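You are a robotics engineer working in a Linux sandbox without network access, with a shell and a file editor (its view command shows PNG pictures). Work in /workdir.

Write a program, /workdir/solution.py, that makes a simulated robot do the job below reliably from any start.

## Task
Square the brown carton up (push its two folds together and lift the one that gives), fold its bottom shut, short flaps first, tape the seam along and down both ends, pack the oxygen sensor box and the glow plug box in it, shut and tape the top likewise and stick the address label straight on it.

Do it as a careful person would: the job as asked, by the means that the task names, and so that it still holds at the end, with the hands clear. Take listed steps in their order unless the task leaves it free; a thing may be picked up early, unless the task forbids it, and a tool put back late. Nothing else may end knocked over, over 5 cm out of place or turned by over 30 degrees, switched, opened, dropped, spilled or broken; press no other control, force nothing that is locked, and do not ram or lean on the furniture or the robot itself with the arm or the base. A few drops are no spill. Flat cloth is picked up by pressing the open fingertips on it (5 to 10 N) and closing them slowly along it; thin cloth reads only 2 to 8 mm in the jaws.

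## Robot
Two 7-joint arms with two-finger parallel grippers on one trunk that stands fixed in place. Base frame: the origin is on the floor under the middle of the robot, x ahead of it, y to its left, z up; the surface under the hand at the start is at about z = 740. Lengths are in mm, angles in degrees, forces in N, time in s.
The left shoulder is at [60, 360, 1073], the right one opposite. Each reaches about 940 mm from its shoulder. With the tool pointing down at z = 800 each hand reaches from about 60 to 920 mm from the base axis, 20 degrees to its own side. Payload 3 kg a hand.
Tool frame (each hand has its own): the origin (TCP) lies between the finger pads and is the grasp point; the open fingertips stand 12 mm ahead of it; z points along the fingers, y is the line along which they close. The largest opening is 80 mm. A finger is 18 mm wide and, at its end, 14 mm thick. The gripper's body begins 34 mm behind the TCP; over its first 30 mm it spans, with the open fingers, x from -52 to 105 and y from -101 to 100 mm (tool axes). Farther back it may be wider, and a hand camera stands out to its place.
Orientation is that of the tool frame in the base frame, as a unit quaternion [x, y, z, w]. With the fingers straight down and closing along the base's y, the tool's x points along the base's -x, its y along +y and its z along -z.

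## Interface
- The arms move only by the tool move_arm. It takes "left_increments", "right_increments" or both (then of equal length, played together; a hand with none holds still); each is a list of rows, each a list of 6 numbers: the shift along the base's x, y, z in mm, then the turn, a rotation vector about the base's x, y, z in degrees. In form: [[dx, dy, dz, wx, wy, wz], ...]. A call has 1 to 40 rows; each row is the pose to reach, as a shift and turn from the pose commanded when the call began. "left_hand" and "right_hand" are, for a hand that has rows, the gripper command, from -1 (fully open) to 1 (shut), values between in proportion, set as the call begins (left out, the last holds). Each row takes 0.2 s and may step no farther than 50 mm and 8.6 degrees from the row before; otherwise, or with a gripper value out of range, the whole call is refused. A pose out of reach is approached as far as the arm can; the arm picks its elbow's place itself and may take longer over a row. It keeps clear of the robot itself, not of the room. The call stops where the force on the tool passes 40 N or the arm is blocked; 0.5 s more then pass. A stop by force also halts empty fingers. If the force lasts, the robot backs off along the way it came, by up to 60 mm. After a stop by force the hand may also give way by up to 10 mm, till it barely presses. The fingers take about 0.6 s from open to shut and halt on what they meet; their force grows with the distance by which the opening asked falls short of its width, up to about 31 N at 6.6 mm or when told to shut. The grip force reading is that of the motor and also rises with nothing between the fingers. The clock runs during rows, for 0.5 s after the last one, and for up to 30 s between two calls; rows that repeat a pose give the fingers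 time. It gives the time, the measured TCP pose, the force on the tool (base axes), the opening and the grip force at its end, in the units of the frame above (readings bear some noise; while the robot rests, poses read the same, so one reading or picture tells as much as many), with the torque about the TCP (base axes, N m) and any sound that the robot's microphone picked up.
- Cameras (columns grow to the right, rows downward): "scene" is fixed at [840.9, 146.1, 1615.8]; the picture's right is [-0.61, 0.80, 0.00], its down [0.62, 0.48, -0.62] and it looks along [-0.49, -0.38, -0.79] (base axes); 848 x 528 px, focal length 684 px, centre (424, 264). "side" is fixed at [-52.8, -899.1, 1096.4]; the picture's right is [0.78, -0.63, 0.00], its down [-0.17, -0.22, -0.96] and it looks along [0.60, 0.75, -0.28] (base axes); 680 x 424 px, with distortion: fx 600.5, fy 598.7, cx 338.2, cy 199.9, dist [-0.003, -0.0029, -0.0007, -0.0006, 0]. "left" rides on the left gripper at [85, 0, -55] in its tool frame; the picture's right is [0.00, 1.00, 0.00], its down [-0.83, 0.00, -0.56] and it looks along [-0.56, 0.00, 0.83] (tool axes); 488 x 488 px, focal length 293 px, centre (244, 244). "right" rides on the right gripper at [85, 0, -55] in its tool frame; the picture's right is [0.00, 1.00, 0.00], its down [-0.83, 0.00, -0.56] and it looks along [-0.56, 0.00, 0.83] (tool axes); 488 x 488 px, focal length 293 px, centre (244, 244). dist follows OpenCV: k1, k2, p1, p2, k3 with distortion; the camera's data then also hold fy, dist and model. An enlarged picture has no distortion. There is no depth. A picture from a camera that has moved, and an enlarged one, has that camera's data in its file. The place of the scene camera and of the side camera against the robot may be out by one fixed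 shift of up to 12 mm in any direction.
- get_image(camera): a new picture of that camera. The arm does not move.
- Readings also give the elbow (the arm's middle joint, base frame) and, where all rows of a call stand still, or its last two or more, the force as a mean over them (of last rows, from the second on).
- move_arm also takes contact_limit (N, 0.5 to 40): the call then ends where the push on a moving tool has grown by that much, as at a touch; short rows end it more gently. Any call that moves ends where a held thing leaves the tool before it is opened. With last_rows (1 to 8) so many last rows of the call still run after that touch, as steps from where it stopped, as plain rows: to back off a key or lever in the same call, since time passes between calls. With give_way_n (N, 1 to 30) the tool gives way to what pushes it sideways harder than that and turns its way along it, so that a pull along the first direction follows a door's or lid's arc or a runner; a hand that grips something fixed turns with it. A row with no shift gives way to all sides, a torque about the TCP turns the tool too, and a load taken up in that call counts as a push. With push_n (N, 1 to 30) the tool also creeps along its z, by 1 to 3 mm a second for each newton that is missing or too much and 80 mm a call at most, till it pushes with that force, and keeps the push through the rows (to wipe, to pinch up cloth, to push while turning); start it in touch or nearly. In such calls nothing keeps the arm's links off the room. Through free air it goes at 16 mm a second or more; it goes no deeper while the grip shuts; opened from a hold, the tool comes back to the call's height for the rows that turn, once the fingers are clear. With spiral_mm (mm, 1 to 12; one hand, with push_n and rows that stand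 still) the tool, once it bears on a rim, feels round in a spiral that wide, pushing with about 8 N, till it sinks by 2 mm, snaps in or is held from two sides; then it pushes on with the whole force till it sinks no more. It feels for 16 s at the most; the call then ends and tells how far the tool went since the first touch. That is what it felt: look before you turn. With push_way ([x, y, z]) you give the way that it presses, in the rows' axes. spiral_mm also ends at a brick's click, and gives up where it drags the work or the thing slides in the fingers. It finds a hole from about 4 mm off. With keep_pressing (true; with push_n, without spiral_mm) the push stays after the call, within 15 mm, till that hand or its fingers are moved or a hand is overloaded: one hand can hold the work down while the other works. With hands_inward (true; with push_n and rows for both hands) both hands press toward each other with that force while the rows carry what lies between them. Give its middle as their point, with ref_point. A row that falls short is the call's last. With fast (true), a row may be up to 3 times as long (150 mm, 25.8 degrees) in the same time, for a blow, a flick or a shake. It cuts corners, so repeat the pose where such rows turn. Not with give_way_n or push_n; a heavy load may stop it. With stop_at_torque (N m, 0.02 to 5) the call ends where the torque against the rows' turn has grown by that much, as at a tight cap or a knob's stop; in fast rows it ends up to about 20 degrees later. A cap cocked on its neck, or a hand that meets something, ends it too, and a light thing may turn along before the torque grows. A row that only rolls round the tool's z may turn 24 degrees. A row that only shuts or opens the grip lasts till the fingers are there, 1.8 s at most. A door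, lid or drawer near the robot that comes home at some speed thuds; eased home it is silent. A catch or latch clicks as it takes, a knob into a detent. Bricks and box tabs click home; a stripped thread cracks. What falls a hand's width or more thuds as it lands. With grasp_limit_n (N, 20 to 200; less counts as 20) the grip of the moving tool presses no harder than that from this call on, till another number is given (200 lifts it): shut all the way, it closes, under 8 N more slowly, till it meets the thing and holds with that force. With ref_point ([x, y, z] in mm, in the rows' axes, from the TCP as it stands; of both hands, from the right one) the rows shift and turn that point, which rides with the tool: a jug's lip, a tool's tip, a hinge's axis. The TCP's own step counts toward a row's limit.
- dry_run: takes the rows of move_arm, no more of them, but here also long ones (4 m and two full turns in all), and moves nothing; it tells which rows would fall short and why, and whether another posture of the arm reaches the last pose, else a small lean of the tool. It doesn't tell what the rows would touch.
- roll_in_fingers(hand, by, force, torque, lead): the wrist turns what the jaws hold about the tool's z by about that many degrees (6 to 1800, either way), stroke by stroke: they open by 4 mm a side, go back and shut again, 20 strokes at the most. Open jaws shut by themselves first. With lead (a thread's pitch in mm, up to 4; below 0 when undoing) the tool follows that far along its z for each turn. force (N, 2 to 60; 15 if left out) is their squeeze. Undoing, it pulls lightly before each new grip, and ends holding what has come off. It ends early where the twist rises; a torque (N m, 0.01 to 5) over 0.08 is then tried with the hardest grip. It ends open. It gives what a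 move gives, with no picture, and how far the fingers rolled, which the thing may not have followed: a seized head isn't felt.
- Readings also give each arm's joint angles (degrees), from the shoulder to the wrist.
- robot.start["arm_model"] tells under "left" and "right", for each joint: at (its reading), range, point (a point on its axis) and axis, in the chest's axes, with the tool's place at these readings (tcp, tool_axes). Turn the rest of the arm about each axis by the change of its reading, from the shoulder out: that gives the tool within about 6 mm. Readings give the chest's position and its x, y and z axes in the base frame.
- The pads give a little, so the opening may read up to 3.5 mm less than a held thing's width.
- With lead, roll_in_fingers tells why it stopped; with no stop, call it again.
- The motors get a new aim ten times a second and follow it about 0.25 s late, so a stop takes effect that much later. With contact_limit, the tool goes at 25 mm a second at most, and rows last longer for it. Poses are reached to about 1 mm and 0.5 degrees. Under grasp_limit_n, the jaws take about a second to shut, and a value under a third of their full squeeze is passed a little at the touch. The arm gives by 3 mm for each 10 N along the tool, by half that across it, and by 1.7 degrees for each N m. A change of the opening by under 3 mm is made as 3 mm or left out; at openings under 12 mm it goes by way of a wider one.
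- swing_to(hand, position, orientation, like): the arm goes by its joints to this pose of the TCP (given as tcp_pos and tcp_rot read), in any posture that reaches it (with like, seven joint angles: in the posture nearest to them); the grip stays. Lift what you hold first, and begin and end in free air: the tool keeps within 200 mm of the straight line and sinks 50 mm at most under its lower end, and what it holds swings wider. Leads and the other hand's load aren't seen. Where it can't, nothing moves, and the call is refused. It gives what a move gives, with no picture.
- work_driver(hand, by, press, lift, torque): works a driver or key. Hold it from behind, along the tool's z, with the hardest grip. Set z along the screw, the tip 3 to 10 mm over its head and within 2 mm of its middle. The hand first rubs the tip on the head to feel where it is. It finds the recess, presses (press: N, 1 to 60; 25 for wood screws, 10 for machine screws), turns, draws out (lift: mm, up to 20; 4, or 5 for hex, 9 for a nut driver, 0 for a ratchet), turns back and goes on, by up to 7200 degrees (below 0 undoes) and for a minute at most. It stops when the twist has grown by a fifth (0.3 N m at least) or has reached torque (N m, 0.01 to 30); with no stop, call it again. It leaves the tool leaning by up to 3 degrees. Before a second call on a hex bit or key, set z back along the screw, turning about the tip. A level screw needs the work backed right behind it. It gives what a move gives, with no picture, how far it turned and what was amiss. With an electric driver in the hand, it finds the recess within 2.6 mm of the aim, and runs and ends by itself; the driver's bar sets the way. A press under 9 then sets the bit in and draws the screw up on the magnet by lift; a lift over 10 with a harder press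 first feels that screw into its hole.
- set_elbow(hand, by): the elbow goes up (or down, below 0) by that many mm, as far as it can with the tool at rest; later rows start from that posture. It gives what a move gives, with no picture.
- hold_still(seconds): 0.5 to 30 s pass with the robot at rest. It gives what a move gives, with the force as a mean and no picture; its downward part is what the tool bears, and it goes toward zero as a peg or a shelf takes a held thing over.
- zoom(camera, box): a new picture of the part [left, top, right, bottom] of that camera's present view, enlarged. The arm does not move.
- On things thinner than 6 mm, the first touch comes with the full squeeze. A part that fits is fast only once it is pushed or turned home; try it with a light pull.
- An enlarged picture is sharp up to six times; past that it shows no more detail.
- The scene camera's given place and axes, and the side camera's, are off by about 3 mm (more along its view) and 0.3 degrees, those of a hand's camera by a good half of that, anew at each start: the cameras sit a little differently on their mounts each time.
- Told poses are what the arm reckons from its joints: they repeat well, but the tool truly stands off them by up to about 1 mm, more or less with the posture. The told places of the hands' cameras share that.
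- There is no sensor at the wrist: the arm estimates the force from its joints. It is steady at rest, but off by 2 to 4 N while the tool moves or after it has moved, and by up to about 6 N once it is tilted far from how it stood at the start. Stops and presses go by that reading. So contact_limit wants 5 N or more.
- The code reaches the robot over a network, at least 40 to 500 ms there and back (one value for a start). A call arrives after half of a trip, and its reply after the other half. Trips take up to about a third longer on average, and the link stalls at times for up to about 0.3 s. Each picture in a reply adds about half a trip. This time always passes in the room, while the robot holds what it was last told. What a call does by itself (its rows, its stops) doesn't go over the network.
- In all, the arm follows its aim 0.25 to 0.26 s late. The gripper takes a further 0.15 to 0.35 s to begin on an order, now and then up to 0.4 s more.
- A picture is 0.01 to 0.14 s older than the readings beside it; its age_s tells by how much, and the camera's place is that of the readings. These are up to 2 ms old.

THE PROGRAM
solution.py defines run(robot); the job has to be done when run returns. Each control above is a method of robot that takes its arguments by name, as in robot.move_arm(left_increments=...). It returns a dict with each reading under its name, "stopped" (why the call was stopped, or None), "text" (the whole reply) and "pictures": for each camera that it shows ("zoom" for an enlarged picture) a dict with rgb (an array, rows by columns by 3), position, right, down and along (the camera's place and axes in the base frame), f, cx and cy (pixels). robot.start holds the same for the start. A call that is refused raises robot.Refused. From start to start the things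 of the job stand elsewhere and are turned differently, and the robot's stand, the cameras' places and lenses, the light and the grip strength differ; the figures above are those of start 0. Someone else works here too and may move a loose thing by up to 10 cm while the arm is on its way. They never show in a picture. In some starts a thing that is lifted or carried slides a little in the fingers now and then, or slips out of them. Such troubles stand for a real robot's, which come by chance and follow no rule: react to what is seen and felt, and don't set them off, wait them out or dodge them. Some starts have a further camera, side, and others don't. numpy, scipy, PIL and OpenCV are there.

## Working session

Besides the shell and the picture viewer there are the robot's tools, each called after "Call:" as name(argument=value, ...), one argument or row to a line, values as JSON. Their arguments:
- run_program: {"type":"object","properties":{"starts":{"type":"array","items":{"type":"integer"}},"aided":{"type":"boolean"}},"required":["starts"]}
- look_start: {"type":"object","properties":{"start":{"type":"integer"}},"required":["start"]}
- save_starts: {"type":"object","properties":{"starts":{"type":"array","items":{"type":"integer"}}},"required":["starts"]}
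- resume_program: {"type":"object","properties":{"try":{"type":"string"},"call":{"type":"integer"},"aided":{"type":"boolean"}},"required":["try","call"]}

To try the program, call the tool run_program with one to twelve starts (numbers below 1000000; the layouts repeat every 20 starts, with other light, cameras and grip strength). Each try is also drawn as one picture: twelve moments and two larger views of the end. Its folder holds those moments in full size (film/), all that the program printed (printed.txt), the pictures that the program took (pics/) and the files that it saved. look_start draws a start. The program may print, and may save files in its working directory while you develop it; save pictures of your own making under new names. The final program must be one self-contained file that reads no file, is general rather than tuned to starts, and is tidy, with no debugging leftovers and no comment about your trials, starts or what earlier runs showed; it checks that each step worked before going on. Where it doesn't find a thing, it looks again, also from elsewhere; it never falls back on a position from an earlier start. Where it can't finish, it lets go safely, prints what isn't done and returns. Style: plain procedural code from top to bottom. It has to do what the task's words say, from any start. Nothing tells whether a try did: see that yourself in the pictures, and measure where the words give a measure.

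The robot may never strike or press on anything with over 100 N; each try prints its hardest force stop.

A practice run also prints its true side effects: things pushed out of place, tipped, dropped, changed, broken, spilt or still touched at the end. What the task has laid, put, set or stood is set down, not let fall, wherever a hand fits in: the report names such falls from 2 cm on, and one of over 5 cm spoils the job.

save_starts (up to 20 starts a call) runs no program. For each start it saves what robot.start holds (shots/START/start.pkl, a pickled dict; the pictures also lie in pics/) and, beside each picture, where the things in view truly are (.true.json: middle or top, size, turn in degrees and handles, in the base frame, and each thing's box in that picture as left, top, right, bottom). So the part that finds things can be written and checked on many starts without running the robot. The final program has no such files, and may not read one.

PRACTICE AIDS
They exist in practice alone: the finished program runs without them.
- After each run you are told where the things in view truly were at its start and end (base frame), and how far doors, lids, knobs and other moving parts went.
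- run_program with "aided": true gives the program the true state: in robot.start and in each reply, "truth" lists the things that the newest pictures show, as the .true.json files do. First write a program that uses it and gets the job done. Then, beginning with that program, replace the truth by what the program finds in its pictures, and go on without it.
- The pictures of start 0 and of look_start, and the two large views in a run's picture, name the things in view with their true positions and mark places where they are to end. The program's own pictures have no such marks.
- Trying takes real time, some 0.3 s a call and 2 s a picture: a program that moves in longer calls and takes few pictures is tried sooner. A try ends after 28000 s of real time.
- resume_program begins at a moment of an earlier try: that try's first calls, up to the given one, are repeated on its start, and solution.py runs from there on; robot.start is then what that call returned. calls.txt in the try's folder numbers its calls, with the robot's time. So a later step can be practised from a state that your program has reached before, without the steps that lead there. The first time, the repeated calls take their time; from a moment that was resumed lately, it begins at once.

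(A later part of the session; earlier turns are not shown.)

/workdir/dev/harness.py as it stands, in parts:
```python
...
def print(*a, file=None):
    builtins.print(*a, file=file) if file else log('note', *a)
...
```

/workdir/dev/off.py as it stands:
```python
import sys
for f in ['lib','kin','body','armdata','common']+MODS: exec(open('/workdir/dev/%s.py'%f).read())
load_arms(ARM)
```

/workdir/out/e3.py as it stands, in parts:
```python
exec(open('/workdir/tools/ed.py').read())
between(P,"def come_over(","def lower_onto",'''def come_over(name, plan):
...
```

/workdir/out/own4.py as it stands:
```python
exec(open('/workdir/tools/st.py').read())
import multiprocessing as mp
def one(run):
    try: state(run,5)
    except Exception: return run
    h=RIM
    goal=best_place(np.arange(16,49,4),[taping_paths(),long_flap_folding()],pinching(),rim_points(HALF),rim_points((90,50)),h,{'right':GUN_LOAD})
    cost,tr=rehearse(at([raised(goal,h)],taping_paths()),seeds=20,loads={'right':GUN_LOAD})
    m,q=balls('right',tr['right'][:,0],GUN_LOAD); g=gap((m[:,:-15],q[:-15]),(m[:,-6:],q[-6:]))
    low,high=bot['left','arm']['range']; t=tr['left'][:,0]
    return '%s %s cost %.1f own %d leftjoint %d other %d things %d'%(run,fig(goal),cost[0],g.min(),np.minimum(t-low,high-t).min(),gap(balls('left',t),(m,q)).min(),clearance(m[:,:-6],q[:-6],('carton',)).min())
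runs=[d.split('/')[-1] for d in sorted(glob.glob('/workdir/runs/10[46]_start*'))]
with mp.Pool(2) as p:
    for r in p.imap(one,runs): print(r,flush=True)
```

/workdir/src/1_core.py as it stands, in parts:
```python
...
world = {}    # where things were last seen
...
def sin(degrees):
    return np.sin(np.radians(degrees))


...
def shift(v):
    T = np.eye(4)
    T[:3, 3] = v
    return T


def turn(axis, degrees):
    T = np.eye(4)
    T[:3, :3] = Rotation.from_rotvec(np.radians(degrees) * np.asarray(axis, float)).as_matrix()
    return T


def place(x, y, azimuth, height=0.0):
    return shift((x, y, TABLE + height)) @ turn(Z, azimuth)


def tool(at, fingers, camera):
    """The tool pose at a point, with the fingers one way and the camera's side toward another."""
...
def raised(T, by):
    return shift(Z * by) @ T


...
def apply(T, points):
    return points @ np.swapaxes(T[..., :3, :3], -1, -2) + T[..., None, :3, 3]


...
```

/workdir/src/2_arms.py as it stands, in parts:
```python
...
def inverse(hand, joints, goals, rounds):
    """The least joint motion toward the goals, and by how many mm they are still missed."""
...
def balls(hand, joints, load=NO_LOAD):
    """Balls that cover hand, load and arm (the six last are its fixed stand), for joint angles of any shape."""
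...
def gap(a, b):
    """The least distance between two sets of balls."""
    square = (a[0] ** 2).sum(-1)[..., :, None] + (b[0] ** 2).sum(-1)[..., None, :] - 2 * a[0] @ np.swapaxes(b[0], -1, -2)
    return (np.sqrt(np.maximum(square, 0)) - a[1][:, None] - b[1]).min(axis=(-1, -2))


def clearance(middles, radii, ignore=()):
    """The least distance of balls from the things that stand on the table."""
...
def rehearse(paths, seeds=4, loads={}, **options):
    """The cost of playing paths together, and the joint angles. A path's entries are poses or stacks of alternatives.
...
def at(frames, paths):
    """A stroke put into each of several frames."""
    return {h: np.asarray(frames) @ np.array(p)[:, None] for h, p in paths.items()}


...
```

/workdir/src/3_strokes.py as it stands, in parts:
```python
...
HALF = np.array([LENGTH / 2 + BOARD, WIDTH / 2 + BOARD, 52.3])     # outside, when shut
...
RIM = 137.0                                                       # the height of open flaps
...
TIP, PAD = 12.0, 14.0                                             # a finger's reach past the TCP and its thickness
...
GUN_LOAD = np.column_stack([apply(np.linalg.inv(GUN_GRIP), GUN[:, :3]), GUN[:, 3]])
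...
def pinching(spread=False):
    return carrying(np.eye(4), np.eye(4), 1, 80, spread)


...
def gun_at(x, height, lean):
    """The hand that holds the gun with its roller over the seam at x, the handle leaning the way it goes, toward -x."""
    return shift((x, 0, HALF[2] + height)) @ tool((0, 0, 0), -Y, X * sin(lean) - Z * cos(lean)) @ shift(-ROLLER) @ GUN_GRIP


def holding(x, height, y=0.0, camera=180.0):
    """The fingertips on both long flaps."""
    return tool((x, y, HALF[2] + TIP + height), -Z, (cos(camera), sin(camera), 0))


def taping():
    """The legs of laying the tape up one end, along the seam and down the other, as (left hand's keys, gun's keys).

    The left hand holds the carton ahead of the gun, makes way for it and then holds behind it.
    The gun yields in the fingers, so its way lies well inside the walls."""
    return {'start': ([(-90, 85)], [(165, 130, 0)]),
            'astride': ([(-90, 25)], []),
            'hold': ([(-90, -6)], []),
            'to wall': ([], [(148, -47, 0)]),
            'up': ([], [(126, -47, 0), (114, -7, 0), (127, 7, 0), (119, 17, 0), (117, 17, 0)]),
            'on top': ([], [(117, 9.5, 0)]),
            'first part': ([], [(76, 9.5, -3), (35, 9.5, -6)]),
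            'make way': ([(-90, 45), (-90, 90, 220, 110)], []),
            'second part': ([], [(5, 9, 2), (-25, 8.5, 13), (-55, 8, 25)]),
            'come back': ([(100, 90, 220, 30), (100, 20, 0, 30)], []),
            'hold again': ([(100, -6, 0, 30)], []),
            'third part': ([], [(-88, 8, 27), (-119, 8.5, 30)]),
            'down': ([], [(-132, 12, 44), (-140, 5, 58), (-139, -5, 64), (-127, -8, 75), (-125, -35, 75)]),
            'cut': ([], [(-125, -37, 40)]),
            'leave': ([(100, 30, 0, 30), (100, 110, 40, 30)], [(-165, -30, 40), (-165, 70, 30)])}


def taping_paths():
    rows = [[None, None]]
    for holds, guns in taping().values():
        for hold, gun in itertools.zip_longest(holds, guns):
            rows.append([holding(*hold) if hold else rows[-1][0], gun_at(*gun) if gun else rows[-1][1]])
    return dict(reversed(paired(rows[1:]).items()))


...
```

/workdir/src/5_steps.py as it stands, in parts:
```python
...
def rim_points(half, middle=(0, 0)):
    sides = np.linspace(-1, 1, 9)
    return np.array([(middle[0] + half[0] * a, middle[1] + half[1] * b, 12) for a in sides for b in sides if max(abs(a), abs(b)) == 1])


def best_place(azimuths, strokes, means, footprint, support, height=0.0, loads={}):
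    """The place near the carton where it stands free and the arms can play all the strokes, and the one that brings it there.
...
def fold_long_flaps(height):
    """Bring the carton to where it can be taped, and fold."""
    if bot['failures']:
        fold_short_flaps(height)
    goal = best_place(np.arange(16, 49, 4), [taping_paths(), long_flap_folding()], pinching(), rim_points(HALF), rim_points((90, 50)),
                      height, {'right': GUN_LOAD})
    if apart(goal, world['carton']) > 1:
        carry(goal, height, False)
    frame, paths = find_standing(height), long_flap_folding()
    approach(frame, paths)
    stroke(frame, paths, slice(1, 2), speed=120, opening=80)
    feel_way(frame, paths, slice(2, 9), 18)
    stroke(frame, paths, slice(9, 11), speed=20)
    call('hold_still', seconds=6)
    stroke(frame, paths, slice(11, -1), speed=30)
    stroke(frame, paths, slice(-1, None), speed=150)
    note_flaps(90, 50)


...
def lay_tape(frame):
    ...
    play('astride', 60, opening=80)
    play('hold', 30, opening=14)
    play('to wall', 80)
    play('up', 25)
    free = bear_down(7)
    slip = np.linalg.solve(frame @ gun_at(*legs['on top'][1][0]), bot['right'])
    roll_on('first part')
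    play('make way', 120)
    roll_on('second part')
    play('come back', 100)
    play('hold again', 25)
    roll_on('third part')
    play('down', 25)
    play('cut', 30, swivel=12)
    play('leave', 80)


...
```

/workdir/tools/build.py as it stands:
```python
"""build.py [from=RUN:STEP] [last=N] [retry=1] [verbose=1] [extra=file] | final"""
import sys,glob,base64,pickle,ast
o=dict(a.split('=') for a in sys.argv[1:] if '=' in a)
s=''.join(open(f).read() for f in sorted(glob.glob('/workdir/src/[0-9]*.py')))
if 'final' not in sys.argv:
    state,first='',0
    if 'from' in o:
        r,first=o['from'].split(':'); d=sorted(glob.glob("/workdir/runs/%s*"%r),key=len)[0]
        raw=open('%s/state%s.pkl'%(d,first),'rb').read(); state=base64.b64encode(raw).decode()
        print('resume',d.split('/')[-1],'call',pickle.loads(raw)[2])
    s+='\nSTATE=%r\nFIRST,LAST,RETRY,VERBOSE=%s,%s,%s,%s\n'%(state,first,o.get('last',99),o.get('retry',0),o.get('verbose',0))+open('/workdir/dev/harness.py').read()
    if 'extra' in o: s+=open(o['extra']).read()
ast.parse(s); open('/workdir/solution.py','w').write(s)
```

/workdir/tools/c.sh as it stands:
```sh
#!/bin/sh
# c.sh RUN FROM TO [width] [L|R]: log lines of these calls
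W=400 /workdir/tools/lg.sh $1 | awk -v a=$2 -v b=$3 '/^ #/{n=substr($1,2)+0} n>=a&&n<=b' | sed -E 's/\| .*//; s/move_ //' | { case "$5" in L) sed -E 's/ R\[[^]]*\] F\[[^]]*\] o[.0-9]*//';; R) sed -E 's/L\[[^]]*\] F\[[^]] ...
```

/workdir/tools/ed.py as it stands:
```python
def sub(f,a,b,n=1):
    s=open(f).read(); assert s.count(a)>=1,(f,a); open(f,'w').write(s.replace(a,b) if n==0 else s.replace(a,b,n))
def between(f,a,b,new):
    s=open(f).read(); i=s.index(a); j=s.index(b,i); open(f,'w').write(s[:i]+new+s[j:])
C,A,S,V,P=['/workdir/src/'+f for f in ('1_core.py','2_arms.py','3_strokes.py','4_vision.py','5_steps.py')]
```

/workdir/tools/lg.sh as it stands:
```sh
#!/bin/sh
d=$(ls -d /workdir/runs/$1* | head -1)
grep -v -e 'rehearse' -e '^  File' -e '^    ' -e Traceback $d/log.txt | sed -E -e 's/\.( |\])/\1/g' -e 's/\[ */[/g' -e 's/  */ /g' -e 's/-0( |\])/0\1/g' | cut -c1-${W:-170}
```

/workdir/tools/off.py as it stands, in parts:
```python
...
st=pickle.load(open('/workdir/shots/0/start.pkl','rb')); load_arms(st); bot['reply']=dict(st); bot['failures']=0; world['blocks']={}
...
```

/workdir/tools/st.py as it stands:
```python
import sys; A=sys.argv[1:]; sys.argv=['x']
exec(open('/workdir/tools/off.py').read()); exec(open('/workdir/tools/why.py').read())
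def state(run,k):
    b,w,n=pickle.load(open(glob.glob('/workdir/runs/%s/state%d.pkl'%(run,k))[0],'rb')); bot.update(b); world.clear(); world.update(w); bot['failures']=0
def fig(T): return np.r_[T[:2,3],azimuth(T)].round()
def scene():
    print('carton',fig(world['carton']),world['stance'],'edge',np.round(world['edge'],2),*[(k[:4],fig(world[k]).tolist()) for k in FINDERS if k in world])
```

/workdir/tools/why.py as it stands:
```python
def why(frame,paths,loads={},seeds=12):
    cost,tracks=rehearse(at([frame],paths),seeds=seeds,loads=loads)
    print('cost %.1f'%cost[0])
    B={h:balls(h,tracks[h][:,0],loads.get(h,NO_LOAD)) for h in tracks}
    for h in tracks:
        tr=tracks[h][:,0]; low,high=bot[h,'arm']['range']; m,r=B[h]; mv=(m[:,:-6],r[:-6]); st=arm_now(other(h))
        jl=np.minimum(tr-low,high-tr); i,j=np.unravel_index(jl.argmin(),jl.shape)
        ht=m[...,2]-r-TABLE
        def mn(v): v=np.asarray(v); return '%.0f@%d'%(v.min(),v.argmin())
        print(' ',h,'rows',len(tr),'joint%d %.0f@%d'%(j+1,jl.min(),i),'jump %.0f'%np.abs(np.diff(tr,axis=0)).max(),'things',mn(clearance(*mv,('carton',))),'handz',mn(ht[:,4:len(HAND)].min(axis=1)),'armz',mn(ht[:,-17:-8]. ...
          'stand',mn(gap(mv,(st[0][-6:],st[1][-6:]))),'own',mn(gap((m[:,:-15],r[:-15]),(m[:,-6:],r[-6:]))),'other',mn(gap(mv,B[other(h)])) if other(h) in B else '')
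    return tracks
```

```bash
cd /workdir; grep -E '^ place' runs/104_start14/log.txt; cat > out/own5.py <<'EOF'
exec(open('/workdir/tools/st.py').read())
base=taping
for run,k in (('104_start14',5),('104_start10',5)):
  state(run,k); scene()
  F=np.array([place(x,y,a) for x in range(540,700,20) for y in range(-330,-60,25) for a in range(16,49,8)])
  ok=(clearance(apply(F,rim_points(HALF)),0,('carton',))>20)&(apply(F,rim_points((90,50)))[...,0].min(axis=1)>world['edge'][0]+10); F=F[ok]
  for hx,hy,c in ((70,50,40),(100,0,30),(100,20,30),(105,15,15),(110,12,30),(108,0,10)):
    def taping():
        t=base(); t['come back']=([(hx,90,220,c),(hx,20,hy,c)],[]); t['hold again']=([(hx,-6,hy,c)],[]); t['leave']=([(hx,30,hy,c),(hx,110,hy+40,c)],t['leave'][1]); return t
    c1=rehearse(at(raised(F,RIM),taping_paths()),loads={'right':GUN_LOAD})[0]
    print((hx,hy,c),[(fig(F[i]).tolist(),round(c1[i],1)) for i in np.argsort(c1)[:3]],flush=True)
  break
why(raised(place(580,-168,16),RIM),taping_paths(),{'right':GUN_LOAD})
EOF
python3 out/own5.py
```

```text
 place [ 610. -205.   77.] 6s
 place [ 620.  -168.    80.5] 7s
 place [ 620. -155.   72.] 6s
 place [ 600. -205.   15.] 13s
 place [ 600.5 -202.8   16.5] 15s
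 place [ 620. -155.   72.] 7s
 place [ 610. -143.   17.] 16s
 place [ 609.2 -142.4   17.1] 10s
carton [ 620. -153.   72.] bottom up edge [480.   0.] ('tape', [747.0, -582.0, 12.0]) ('feed', [884.0, -2.0, -0.0]) ('leaf', [1061.0, -368.0, 3.0]) ('oxyg', [651.0, 47.0, 32.0]) ('glow', [629.0, 187.0, -78.0])
(70, 50, 40) [([620.0, -155.0, 16.0], np.float64(510.6)), ([620.0, -130.0, 16.0], np.float64(521.8)), ([620.0, -180.0, 16.0], np.float64(576.1))]
(100, 0, 30) [([600.0, -155.0, 24.0], np.float64(586.6)), ([620.0, -130.0, 16.0], np.float64(588.6)), ([600.0, -180.0, 32.0], np.float64(783.2))]
(100, 20, 30) [([620.0, -130.0, 16.0], np.float64(527.5)), ([620.0, -155.0, 16.0], np.float64(541.0)), ([600.0, -155.0, 24.0], np.float64(586.5))]
(105, 15, 15) [([620.0, -130.0, 16.0], np.float64(529.9)), ([600.0, -155.0, 24.0], np.float64(586.5)), ([620.0, -155.0, 16.0], np.float64(733.7))]
(110, 12, 30) [([620.0, -130.0, 16.0], np.float64(546.4)), ([600.0, -155.0, 24.0], np.float64(586.5)), ([600.0, -180.0, 32.0], np.float64(781.6))]
(108, 0, 10) [([600.0, -155.0, 24.0], np.float64(587.7)), ([600.0, -180.0, 32.0], np.float64(784.2)), ([620.0, -130.0, 16.0], np.float64(798.0))]
cost 32.6
  right rows 48 joint4 1@40 jump 22 things 117@5 handz 139@41 armz 273@41 stand 473@39 own 57@40 other -5@34
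  left rows 48 joint4 25@45 jump 31 things 110@19 handz 229@34 armz 303@45 stand 238@2 own 273@19 other -5@34
```

```bash
cd /workdir; cat > out/own5.py <<'EOF'
exec(open('/workdir/tools/st.py').read())
import multiprocessing as mp
base=taping
def one(cand):
    global taping
    hx,hy,c=cand
    state('104_start14',5)
    def tp():
        t=base(); t['come back']=([(hx,90,220,c),(hx,20,hy,c)],[]); t['hold again']=([(hx,-6,hy,c)],[]); t['leave']=([(hx,30,hy,c),(hx,110,hy+40,c)],t['leave'][1]); return t
    globals()['taping']=tp
    goal=best_place(np.arange(12,49,4),[taping_paths()],pinching(),rim_points(HALF),rim_points((90,50)),RIM,{'right':GUN_LOAD})
    print(cand,fig(goal)); why(raised(goal,RIM),taping_paths(),{'right':GUN_LOAD}); sys.stdout.flush()
with mp.Pool(2) as p: p.map(one,[(70,50,40),(100,0,30),(100,20,30),(108,15,15),(110,12,45),(108,0,0)],1)
EOF
OMP_NUM_THREADS=1 python3 out/own5.py | cut -c1-140
```

```text
(100, 0, 30) [ 580. -218.   14.]
cost 415.3
  right rows 47 joint4 4@39 jump 20 things 71@46 handz 139@40 armz 275@40 stand 480@46 own 17@38 other -0@33
  left rows 47 joint4 13@32 jump 33 things 131@19 handz 225@33 armz 274@34 stand 209@2 own 334@19 other -0@33
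(70, 50, 40) [ 590. -218.   12.]
cost 11.8
  right rows 45 joint4 2@37 jump 20 things 75@44 handz 139@38 armz 274@38 stand 486@35 own 26@37 other 21@30
  left rows 45 joint2 39@39 jump 21 things 150@19 handz 229@31 armz 342@37 stand 235@2 own 304@19 other 21@30
(100, 20, 30) [ 580. -193.   16.]
cost 10.0
  right rows 47 joint4 4@39 jump 20 things 73@46 handz 139@40 armz 274@40 stand 486@37 own 21@39 other 8@33
  left rows 47 joint4 34@44 jump 24 things 121@19 handz 229@33 armz 323@38 stand 232@2 own 285@19 other 8@33
(108, 15, 15) [ 580. -180.   14.]
cost 25.6
  right rows 47 joint4 0@39 jump 20 things 55@46 handz 139@40 armz 274@40 stand 471@38 own 16@39 other 2@33
  left rows 47 joint4 29@44 jump 27 things 118@19 handz 229@33 armz 311@44 stand 235@2 own 281@19 other 2@33
(110, 12, 45) [ 580. -180.   14.]
cost 43.3
  right rows 46 joint4 0@38 jump 20 things 55@45 handz 139@39 armz 274@39 stand 471@37 own 16@38 other -1@32
  left rows 46 joint4 23@43 jump 33 things 118@19 handz 229@32 armz 297@31 stand 235@2 own 281@19 other -1@32
(108, 0, 0) [ 590. -193.   12.]
cost 386.2
  right rows 48 joint4 0@40 jump 20 things 71@47 handz 139@41 armz 274@41 stand 474@39 own 30@40 other -8@34
  left rows 48 joint4 12@33 jump 33 things 135@19 handz 225@34 armz 270@35 stand 225@2 own 329@19 other -8@34
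```

```bash
cd /workdir; cat > out/hold2.py <<'EOF'
exec(open('/workdir/tools/st.py').read())
legs=taping(); state('104_start14',5); res={}
def hold2(x,height,y,camera,lean):
    return shift((x,y,HALF[2]+height+9*abs(sin(lean))))@turn(Z,camera)@turn(Y,lean)@tool((0,0,TIP),-Z,X)
for p in ((590,-205,14),(580,-193,16),(420,-193,42),(510,-155,30)):
    frame=raised(place(*p),RIM)
    pr=taping_paths()
    cost,tr=rehearse(at([frame],{'right':pr['right']}),seeds=20,loads={'right':GUN_LOAD})
    c2,tl=rehearse(at([frame],{'left':pr['left'][:12]+[holding(70,-6,50,40)]}),seeds=20)
    def joints_for(hand,poses,seed):
        out=[];j=seed[None]
        for T in poses:
            j,m=inverse(hand,j,(frame@T)[None],12); out.append(j[0])
        return np.array(out),m[0]
    keys=[q for n in legs for q in legs[n][1]]
    jr=joints_for('right',[gun_at(*q) for q in keys],tr['right'][0,0])[0]
    i2=keys.index(legs['second part'][1][-1])
    for cand in [(70,50,40,0)]+list(itertools.product((70,85,100),(10,20),(20,40,55,70),(0,12,24))):
        jl,m=joints_for('left',[hold2(cand[0],-6,*cand[1:])],tl['left'][-1,0])
        g=gap(balls('right',jr[i2:],GUN_LOAD),balls('left',jl[0])).min()
        res.setdefault(cand,[]).append((round(g),round(jl[0,3]) if m<1 else -99))
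print((70,50,40,0),res[70,50,40,0])
for c,v in sorted(res.items(),key=lambda t:-min(min(g,e-25) for g,e in t[1]))[:14]: print(c,v)
EOF
python3 out/hold2.py
```

```text
(70, 50, 40, 0) [(23, 61), (23, 69), (23, 115), (23, 101)]
(85, 20, 70, 24) [(46, 69), (46, 77), (46, 126), (46, 110)]
(70, 20, 55, 24) [(50, 64), (50, 73), (50, 124), (50, 108)]
(100, 20, 70, 24) [(53, 64), (53, 73), (53, 126), (53, 109)]
(70, 20, 70, 24) [(38, 73), (38, 80), (38, 126), (38, 112)]
(85, 10, 70, 24) [(38, 65), (38, 74), (38, 124), (38, 108)]
(100, 10, 70, 24) [(46, 60), (46, 70), (46, 124), (46, 107)]
(70, 10, 55, 24) [(48, 59), (48, 69), (48, 122), (48, 106)]
(85, 20, 55, 24) [(64, 58), (64, 69), (64, 124), (64, 106)]
(70, 20, 55, 12) [(35, 56), (36, 66), (36, 117), (36, 102)]
(70, 10, 70, 24) [(29, 69), (29, 77), (29, 124), (29, 110)]
(85, 10, 55, 24) [(57, 54), (57, 65), (57, 122), (57, 104)]
(85, 20, 70, 12) [(29, 57), (29, 67), (29, 118), (29, 102)]
(100, 20, 55, 24) [(71, 52), (73, 64), (73, 124), (73, 105)]
(70, 10, 55, 12) [(26, 51), (31, 62), (32, 114), (32, 99)]
```

```bash
cd /workdir; cat > /tmp/e.py <<'EOF'
exec(open('/workdir/tools/ed.py').read())
between(S, "def holding(", "def taping():", '''def holding(x, height, y=0.0, camera=180.0, lean=0.0):
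    """The fingertips on both long flaps, the hand leaning toward its camera's side."""
    return shift((x, y, HALF[2] + height + 9 * sin(lean))) @ turn(Z, camera) @ turn(Y, lean) @ tool(Z * TIP, -Z, X)


''')
sub(S, "([(100, 90, 220, 30), (100, 20, 0, 30)], [])", "([(85, 90, 220, 62, 22), (85, 20, 6, 62, 22)], [])")
sub(S, "([(100, -6, 0, 30)], [])", "([(85, -6, 6, 62, 22)], [])")
sub(S, "([(100, 30, 0, 30), (100, 110, 40, 30)]", "([(85, 30, 6, 62, 22), (85, 110, 60, 62, 22)]")
sub(S, "makes way for it and then holds behind it.", "makes way for it and then holds behind it, in line with its push.")
sub(P, "np.arange(16, 49, 4), [taping_paths()", "np.arange(12, 49, 4), [taping_paths()")
EOF
python3 /tmp/e.py; grep -n -A6 "^def holding" src/3_strokes.py; sed -i 's/np.arange(16,49,4)/np.arange(12,49,4)/; s#^runs=.*#runs=["104_start14","104_start10","104_start9","104_start16","106_start22","106_start30","106_start37","106_start35"]#' out/own4.py; OMP_NUM_THREADS=1 timeout 560 python3 out/own4.py
```

```text
192:def holding(x, height, y=0.0, camera=180.0, lean=0.0):
193-    """The fingertips on both long flaps, the hand leaning toward its camera's side."""
194-    return shift((x, y, HALF[2] + height + 9 * sin(lean))) @ turn(Z, camera) @ turn(Y, lean) @ tool(Z * TIP, -Z, X)
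195-
196-
197-def taping():
198-    """The legs of laying the tape up one end, along the seam and down the other, as (left hand's keys, gun's keys).
104_start14 [ 590. -218.   12.] cost 11.8 own 26 leftjoint 33 other 22 things 74
104_start10 [ 450. -192.   38.] cost 5.1 own 18 leftjoint 11 other 29 things 94
104_start9 [ 420. -193.   42.] cost 2.5 own 24 leftjoint 7 other 31 things 107
104_start16 [ 400. -155.   48.] cost 3.7 own 23 leftjoint 6 other 31 things 108
106_start22 [ 420. -218.   40.] cost 2.4 own 30 leftjoint 9 other 26 things 54
106_start30 [ 440. -168.   42.] cost 3.8 own 21 leftjoint 10 other 28 things 92
106_start37 [ 580. -168.   16.] cost 8.2 own 33 leftjoint 41 other 31 things 86
106_start35 [470. -80.  42.] cost 1.7 own 30 leftjoint 12 other 27 things 56
```

```bash
cd /workdir; python3 tools/build.py from=106_start36:9 last=12 retry=1
```

```text
resume 106_start36 call 308
```

Call:
resume_program(
  try="106_start36",
  call=308,
  aided=true,
)

```text
start 36: the program ran to its end; ended at 982 s after 102 calls; force stops 1, the hardest at 40 N; side effects: none; picture: runs/111_start36/film.png
truly, at the start (base frame, mm): brown carton middle [421.0, -102.0, 742.0], turned -85.0 degrees; oxygen sensor box middle [357.0, 129.0, 760.0], turned -177.0 degrees; brown carton inside top [377.0, -106.0, 828.0], turned -85.0 degrees; glow plug box middle [296.0, 239.0, 757.0], turned 77.0 degrees; address label middle [485.0, 140.0, 815.0], turned -90.0 degrees; leaflet middle [769.0, -200.0, 873.0], turned -90.0 degrees; label feeder middle [511.0, 140.0, 777.0], turned -90.0 degrees; brown carton back top flap middle [531.0, -263.0, 752.0], turned to 0.0 degrees (shut 90.0, open 0.0); brown carton right top flap middle [530.0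, -298.0, 745.0], turned to -0.0 degrees (shut 90.0, open 0.0); brown carton back wall middle [437.0, -271.0, 752.0], turned to 178.0 degrees (shut 90.0, open 0.0); brown carton front top flap middle [515.0, -93.0, 742.0], turned to 0.0 degrees (shut 90.0, open 0.0); brown carton right wall middle [440.0, -307.0, 745.0], turned to 2.0 degrees (shut 90.0, open 0.0); brown carton left top flap middle [507.0, -59.0, 749.0], turned to 0.0 degrees (shut 90.0, open 0.0); brown carton left wall middle [418.0, -67.0, 749.0], turned to 2.0 degrees (shut 90.0, open 0.0); brown carton back bottom flap middle [344.0, -280.0, 752.0], turned to 0.0 degrees (shut 90.0, open 0.0); brown carton right bottom flap middle [351.0, -315.0, 745.0], turned to -0.0 degrees (shut 90.0, open 0.0)
truly, at the end (base frame, mm): brown carton middle [431.0, -103.0, 792.0], turned 52.0 degrees; oxygen sensor box middle [511.0, -162.0, 764.0], turned 143.0 degrees; brown carton inside top [499.0, -157.0, 748.0], turned 52.0 degrees; glow plug box middle [505.0, -161.0, 802.0], turned -37.0 degrees; address label middle [485.0, 140.0, 815.0], turned -90.0 degrees; brown carton back top flap middle [577.0, -212.0, 885.0], turned to -11.6 degrees (shut 90.0, open 0.0); brown carton front top flap middle [424.0, -98.0, 885.0], turned to -11.5 degrees (shut 90.0, open 0.0); brown carton right top flap middle [575.0, -59.0, 882.0], turned to 0.2 degrees (shut 90.0, open 0.0); brown carton left top flap middle [425.0, -251.0, 882.0], turned to 0.0 degrees (shut 90.0, open 0.0); brown carton back wall middle [570.0, -207.0, 792.0], turned to 91.4 degrees (shut 90.0, open 0.0); brown carton right wall middle [575.0, -59.0, 792.0], turned to 88.6 degrees (shut 90.0, open 0.0); brown carton left wall middle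 [425.0, -251.0, 792.0], turned to 88.6 degrees (shut 90.0, open 0.0); brown carton back bottom flap middle [536.0, -180.0, 742.0], turned to 90.4 degrees (shut 90.0, open 0.0); brown carton right bottom flap middle [549.0, -93.0, 749.0], turned to 94.1 degrees (shut 90.0, open 0.0); brown carton left bottom flap middle [451.0, -217.0, 749.0], turned to 94.2 degrees (shut 90.0, open 0.0); brown carton front bottom flap middle [465.0, -130.0, 742.0], turned to 90.4 degrees (shut 90.0, open 0.0)
truly, parts that move: brown carton back top flap turns from 90 (shut) to 0 (open) degrees: 0 at the start, -11.9 to 2 on the way, -11.6 at the end; brown carton right top flap turns from 90 (shut) to 0 (open) degrees: -0 at the start, -0 to 0.2 on the way, 0.2 at the end; brown carton back wall turns from 90 (shut) to 0 (open) degrees: 178 at the start, 45 to 178 on the way, 91.4 at the end; brown carton front top flap turns from 90 (shut) to 0 (open) degrees: 0 at the start, -12.1 to 1.7 on the way, -11.5 at the end; brown carton right wall turns from 90 (shut) to 0 (open) degrees: 2 at the start, 2 to 135 on the way, 88.6 at the end; brown carton left top flap turns from 90 (shut) to 0 (open) degrees: 0 at the start, 0 to 0 on the way, 0 at the end; brown carton left wall turns from 90 (shut) to 0 (open) degrees: 2 at the start, 2 to 135 on the way, 88.6 at the end; brown carton back bottom flap turns from 90 (shut) to 0 (open) degrees: 0 at the start, -11.9 to 90.6 on the way, 90.4 at the end
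DONE to 11 call 410 MB 345 cpu 47
```

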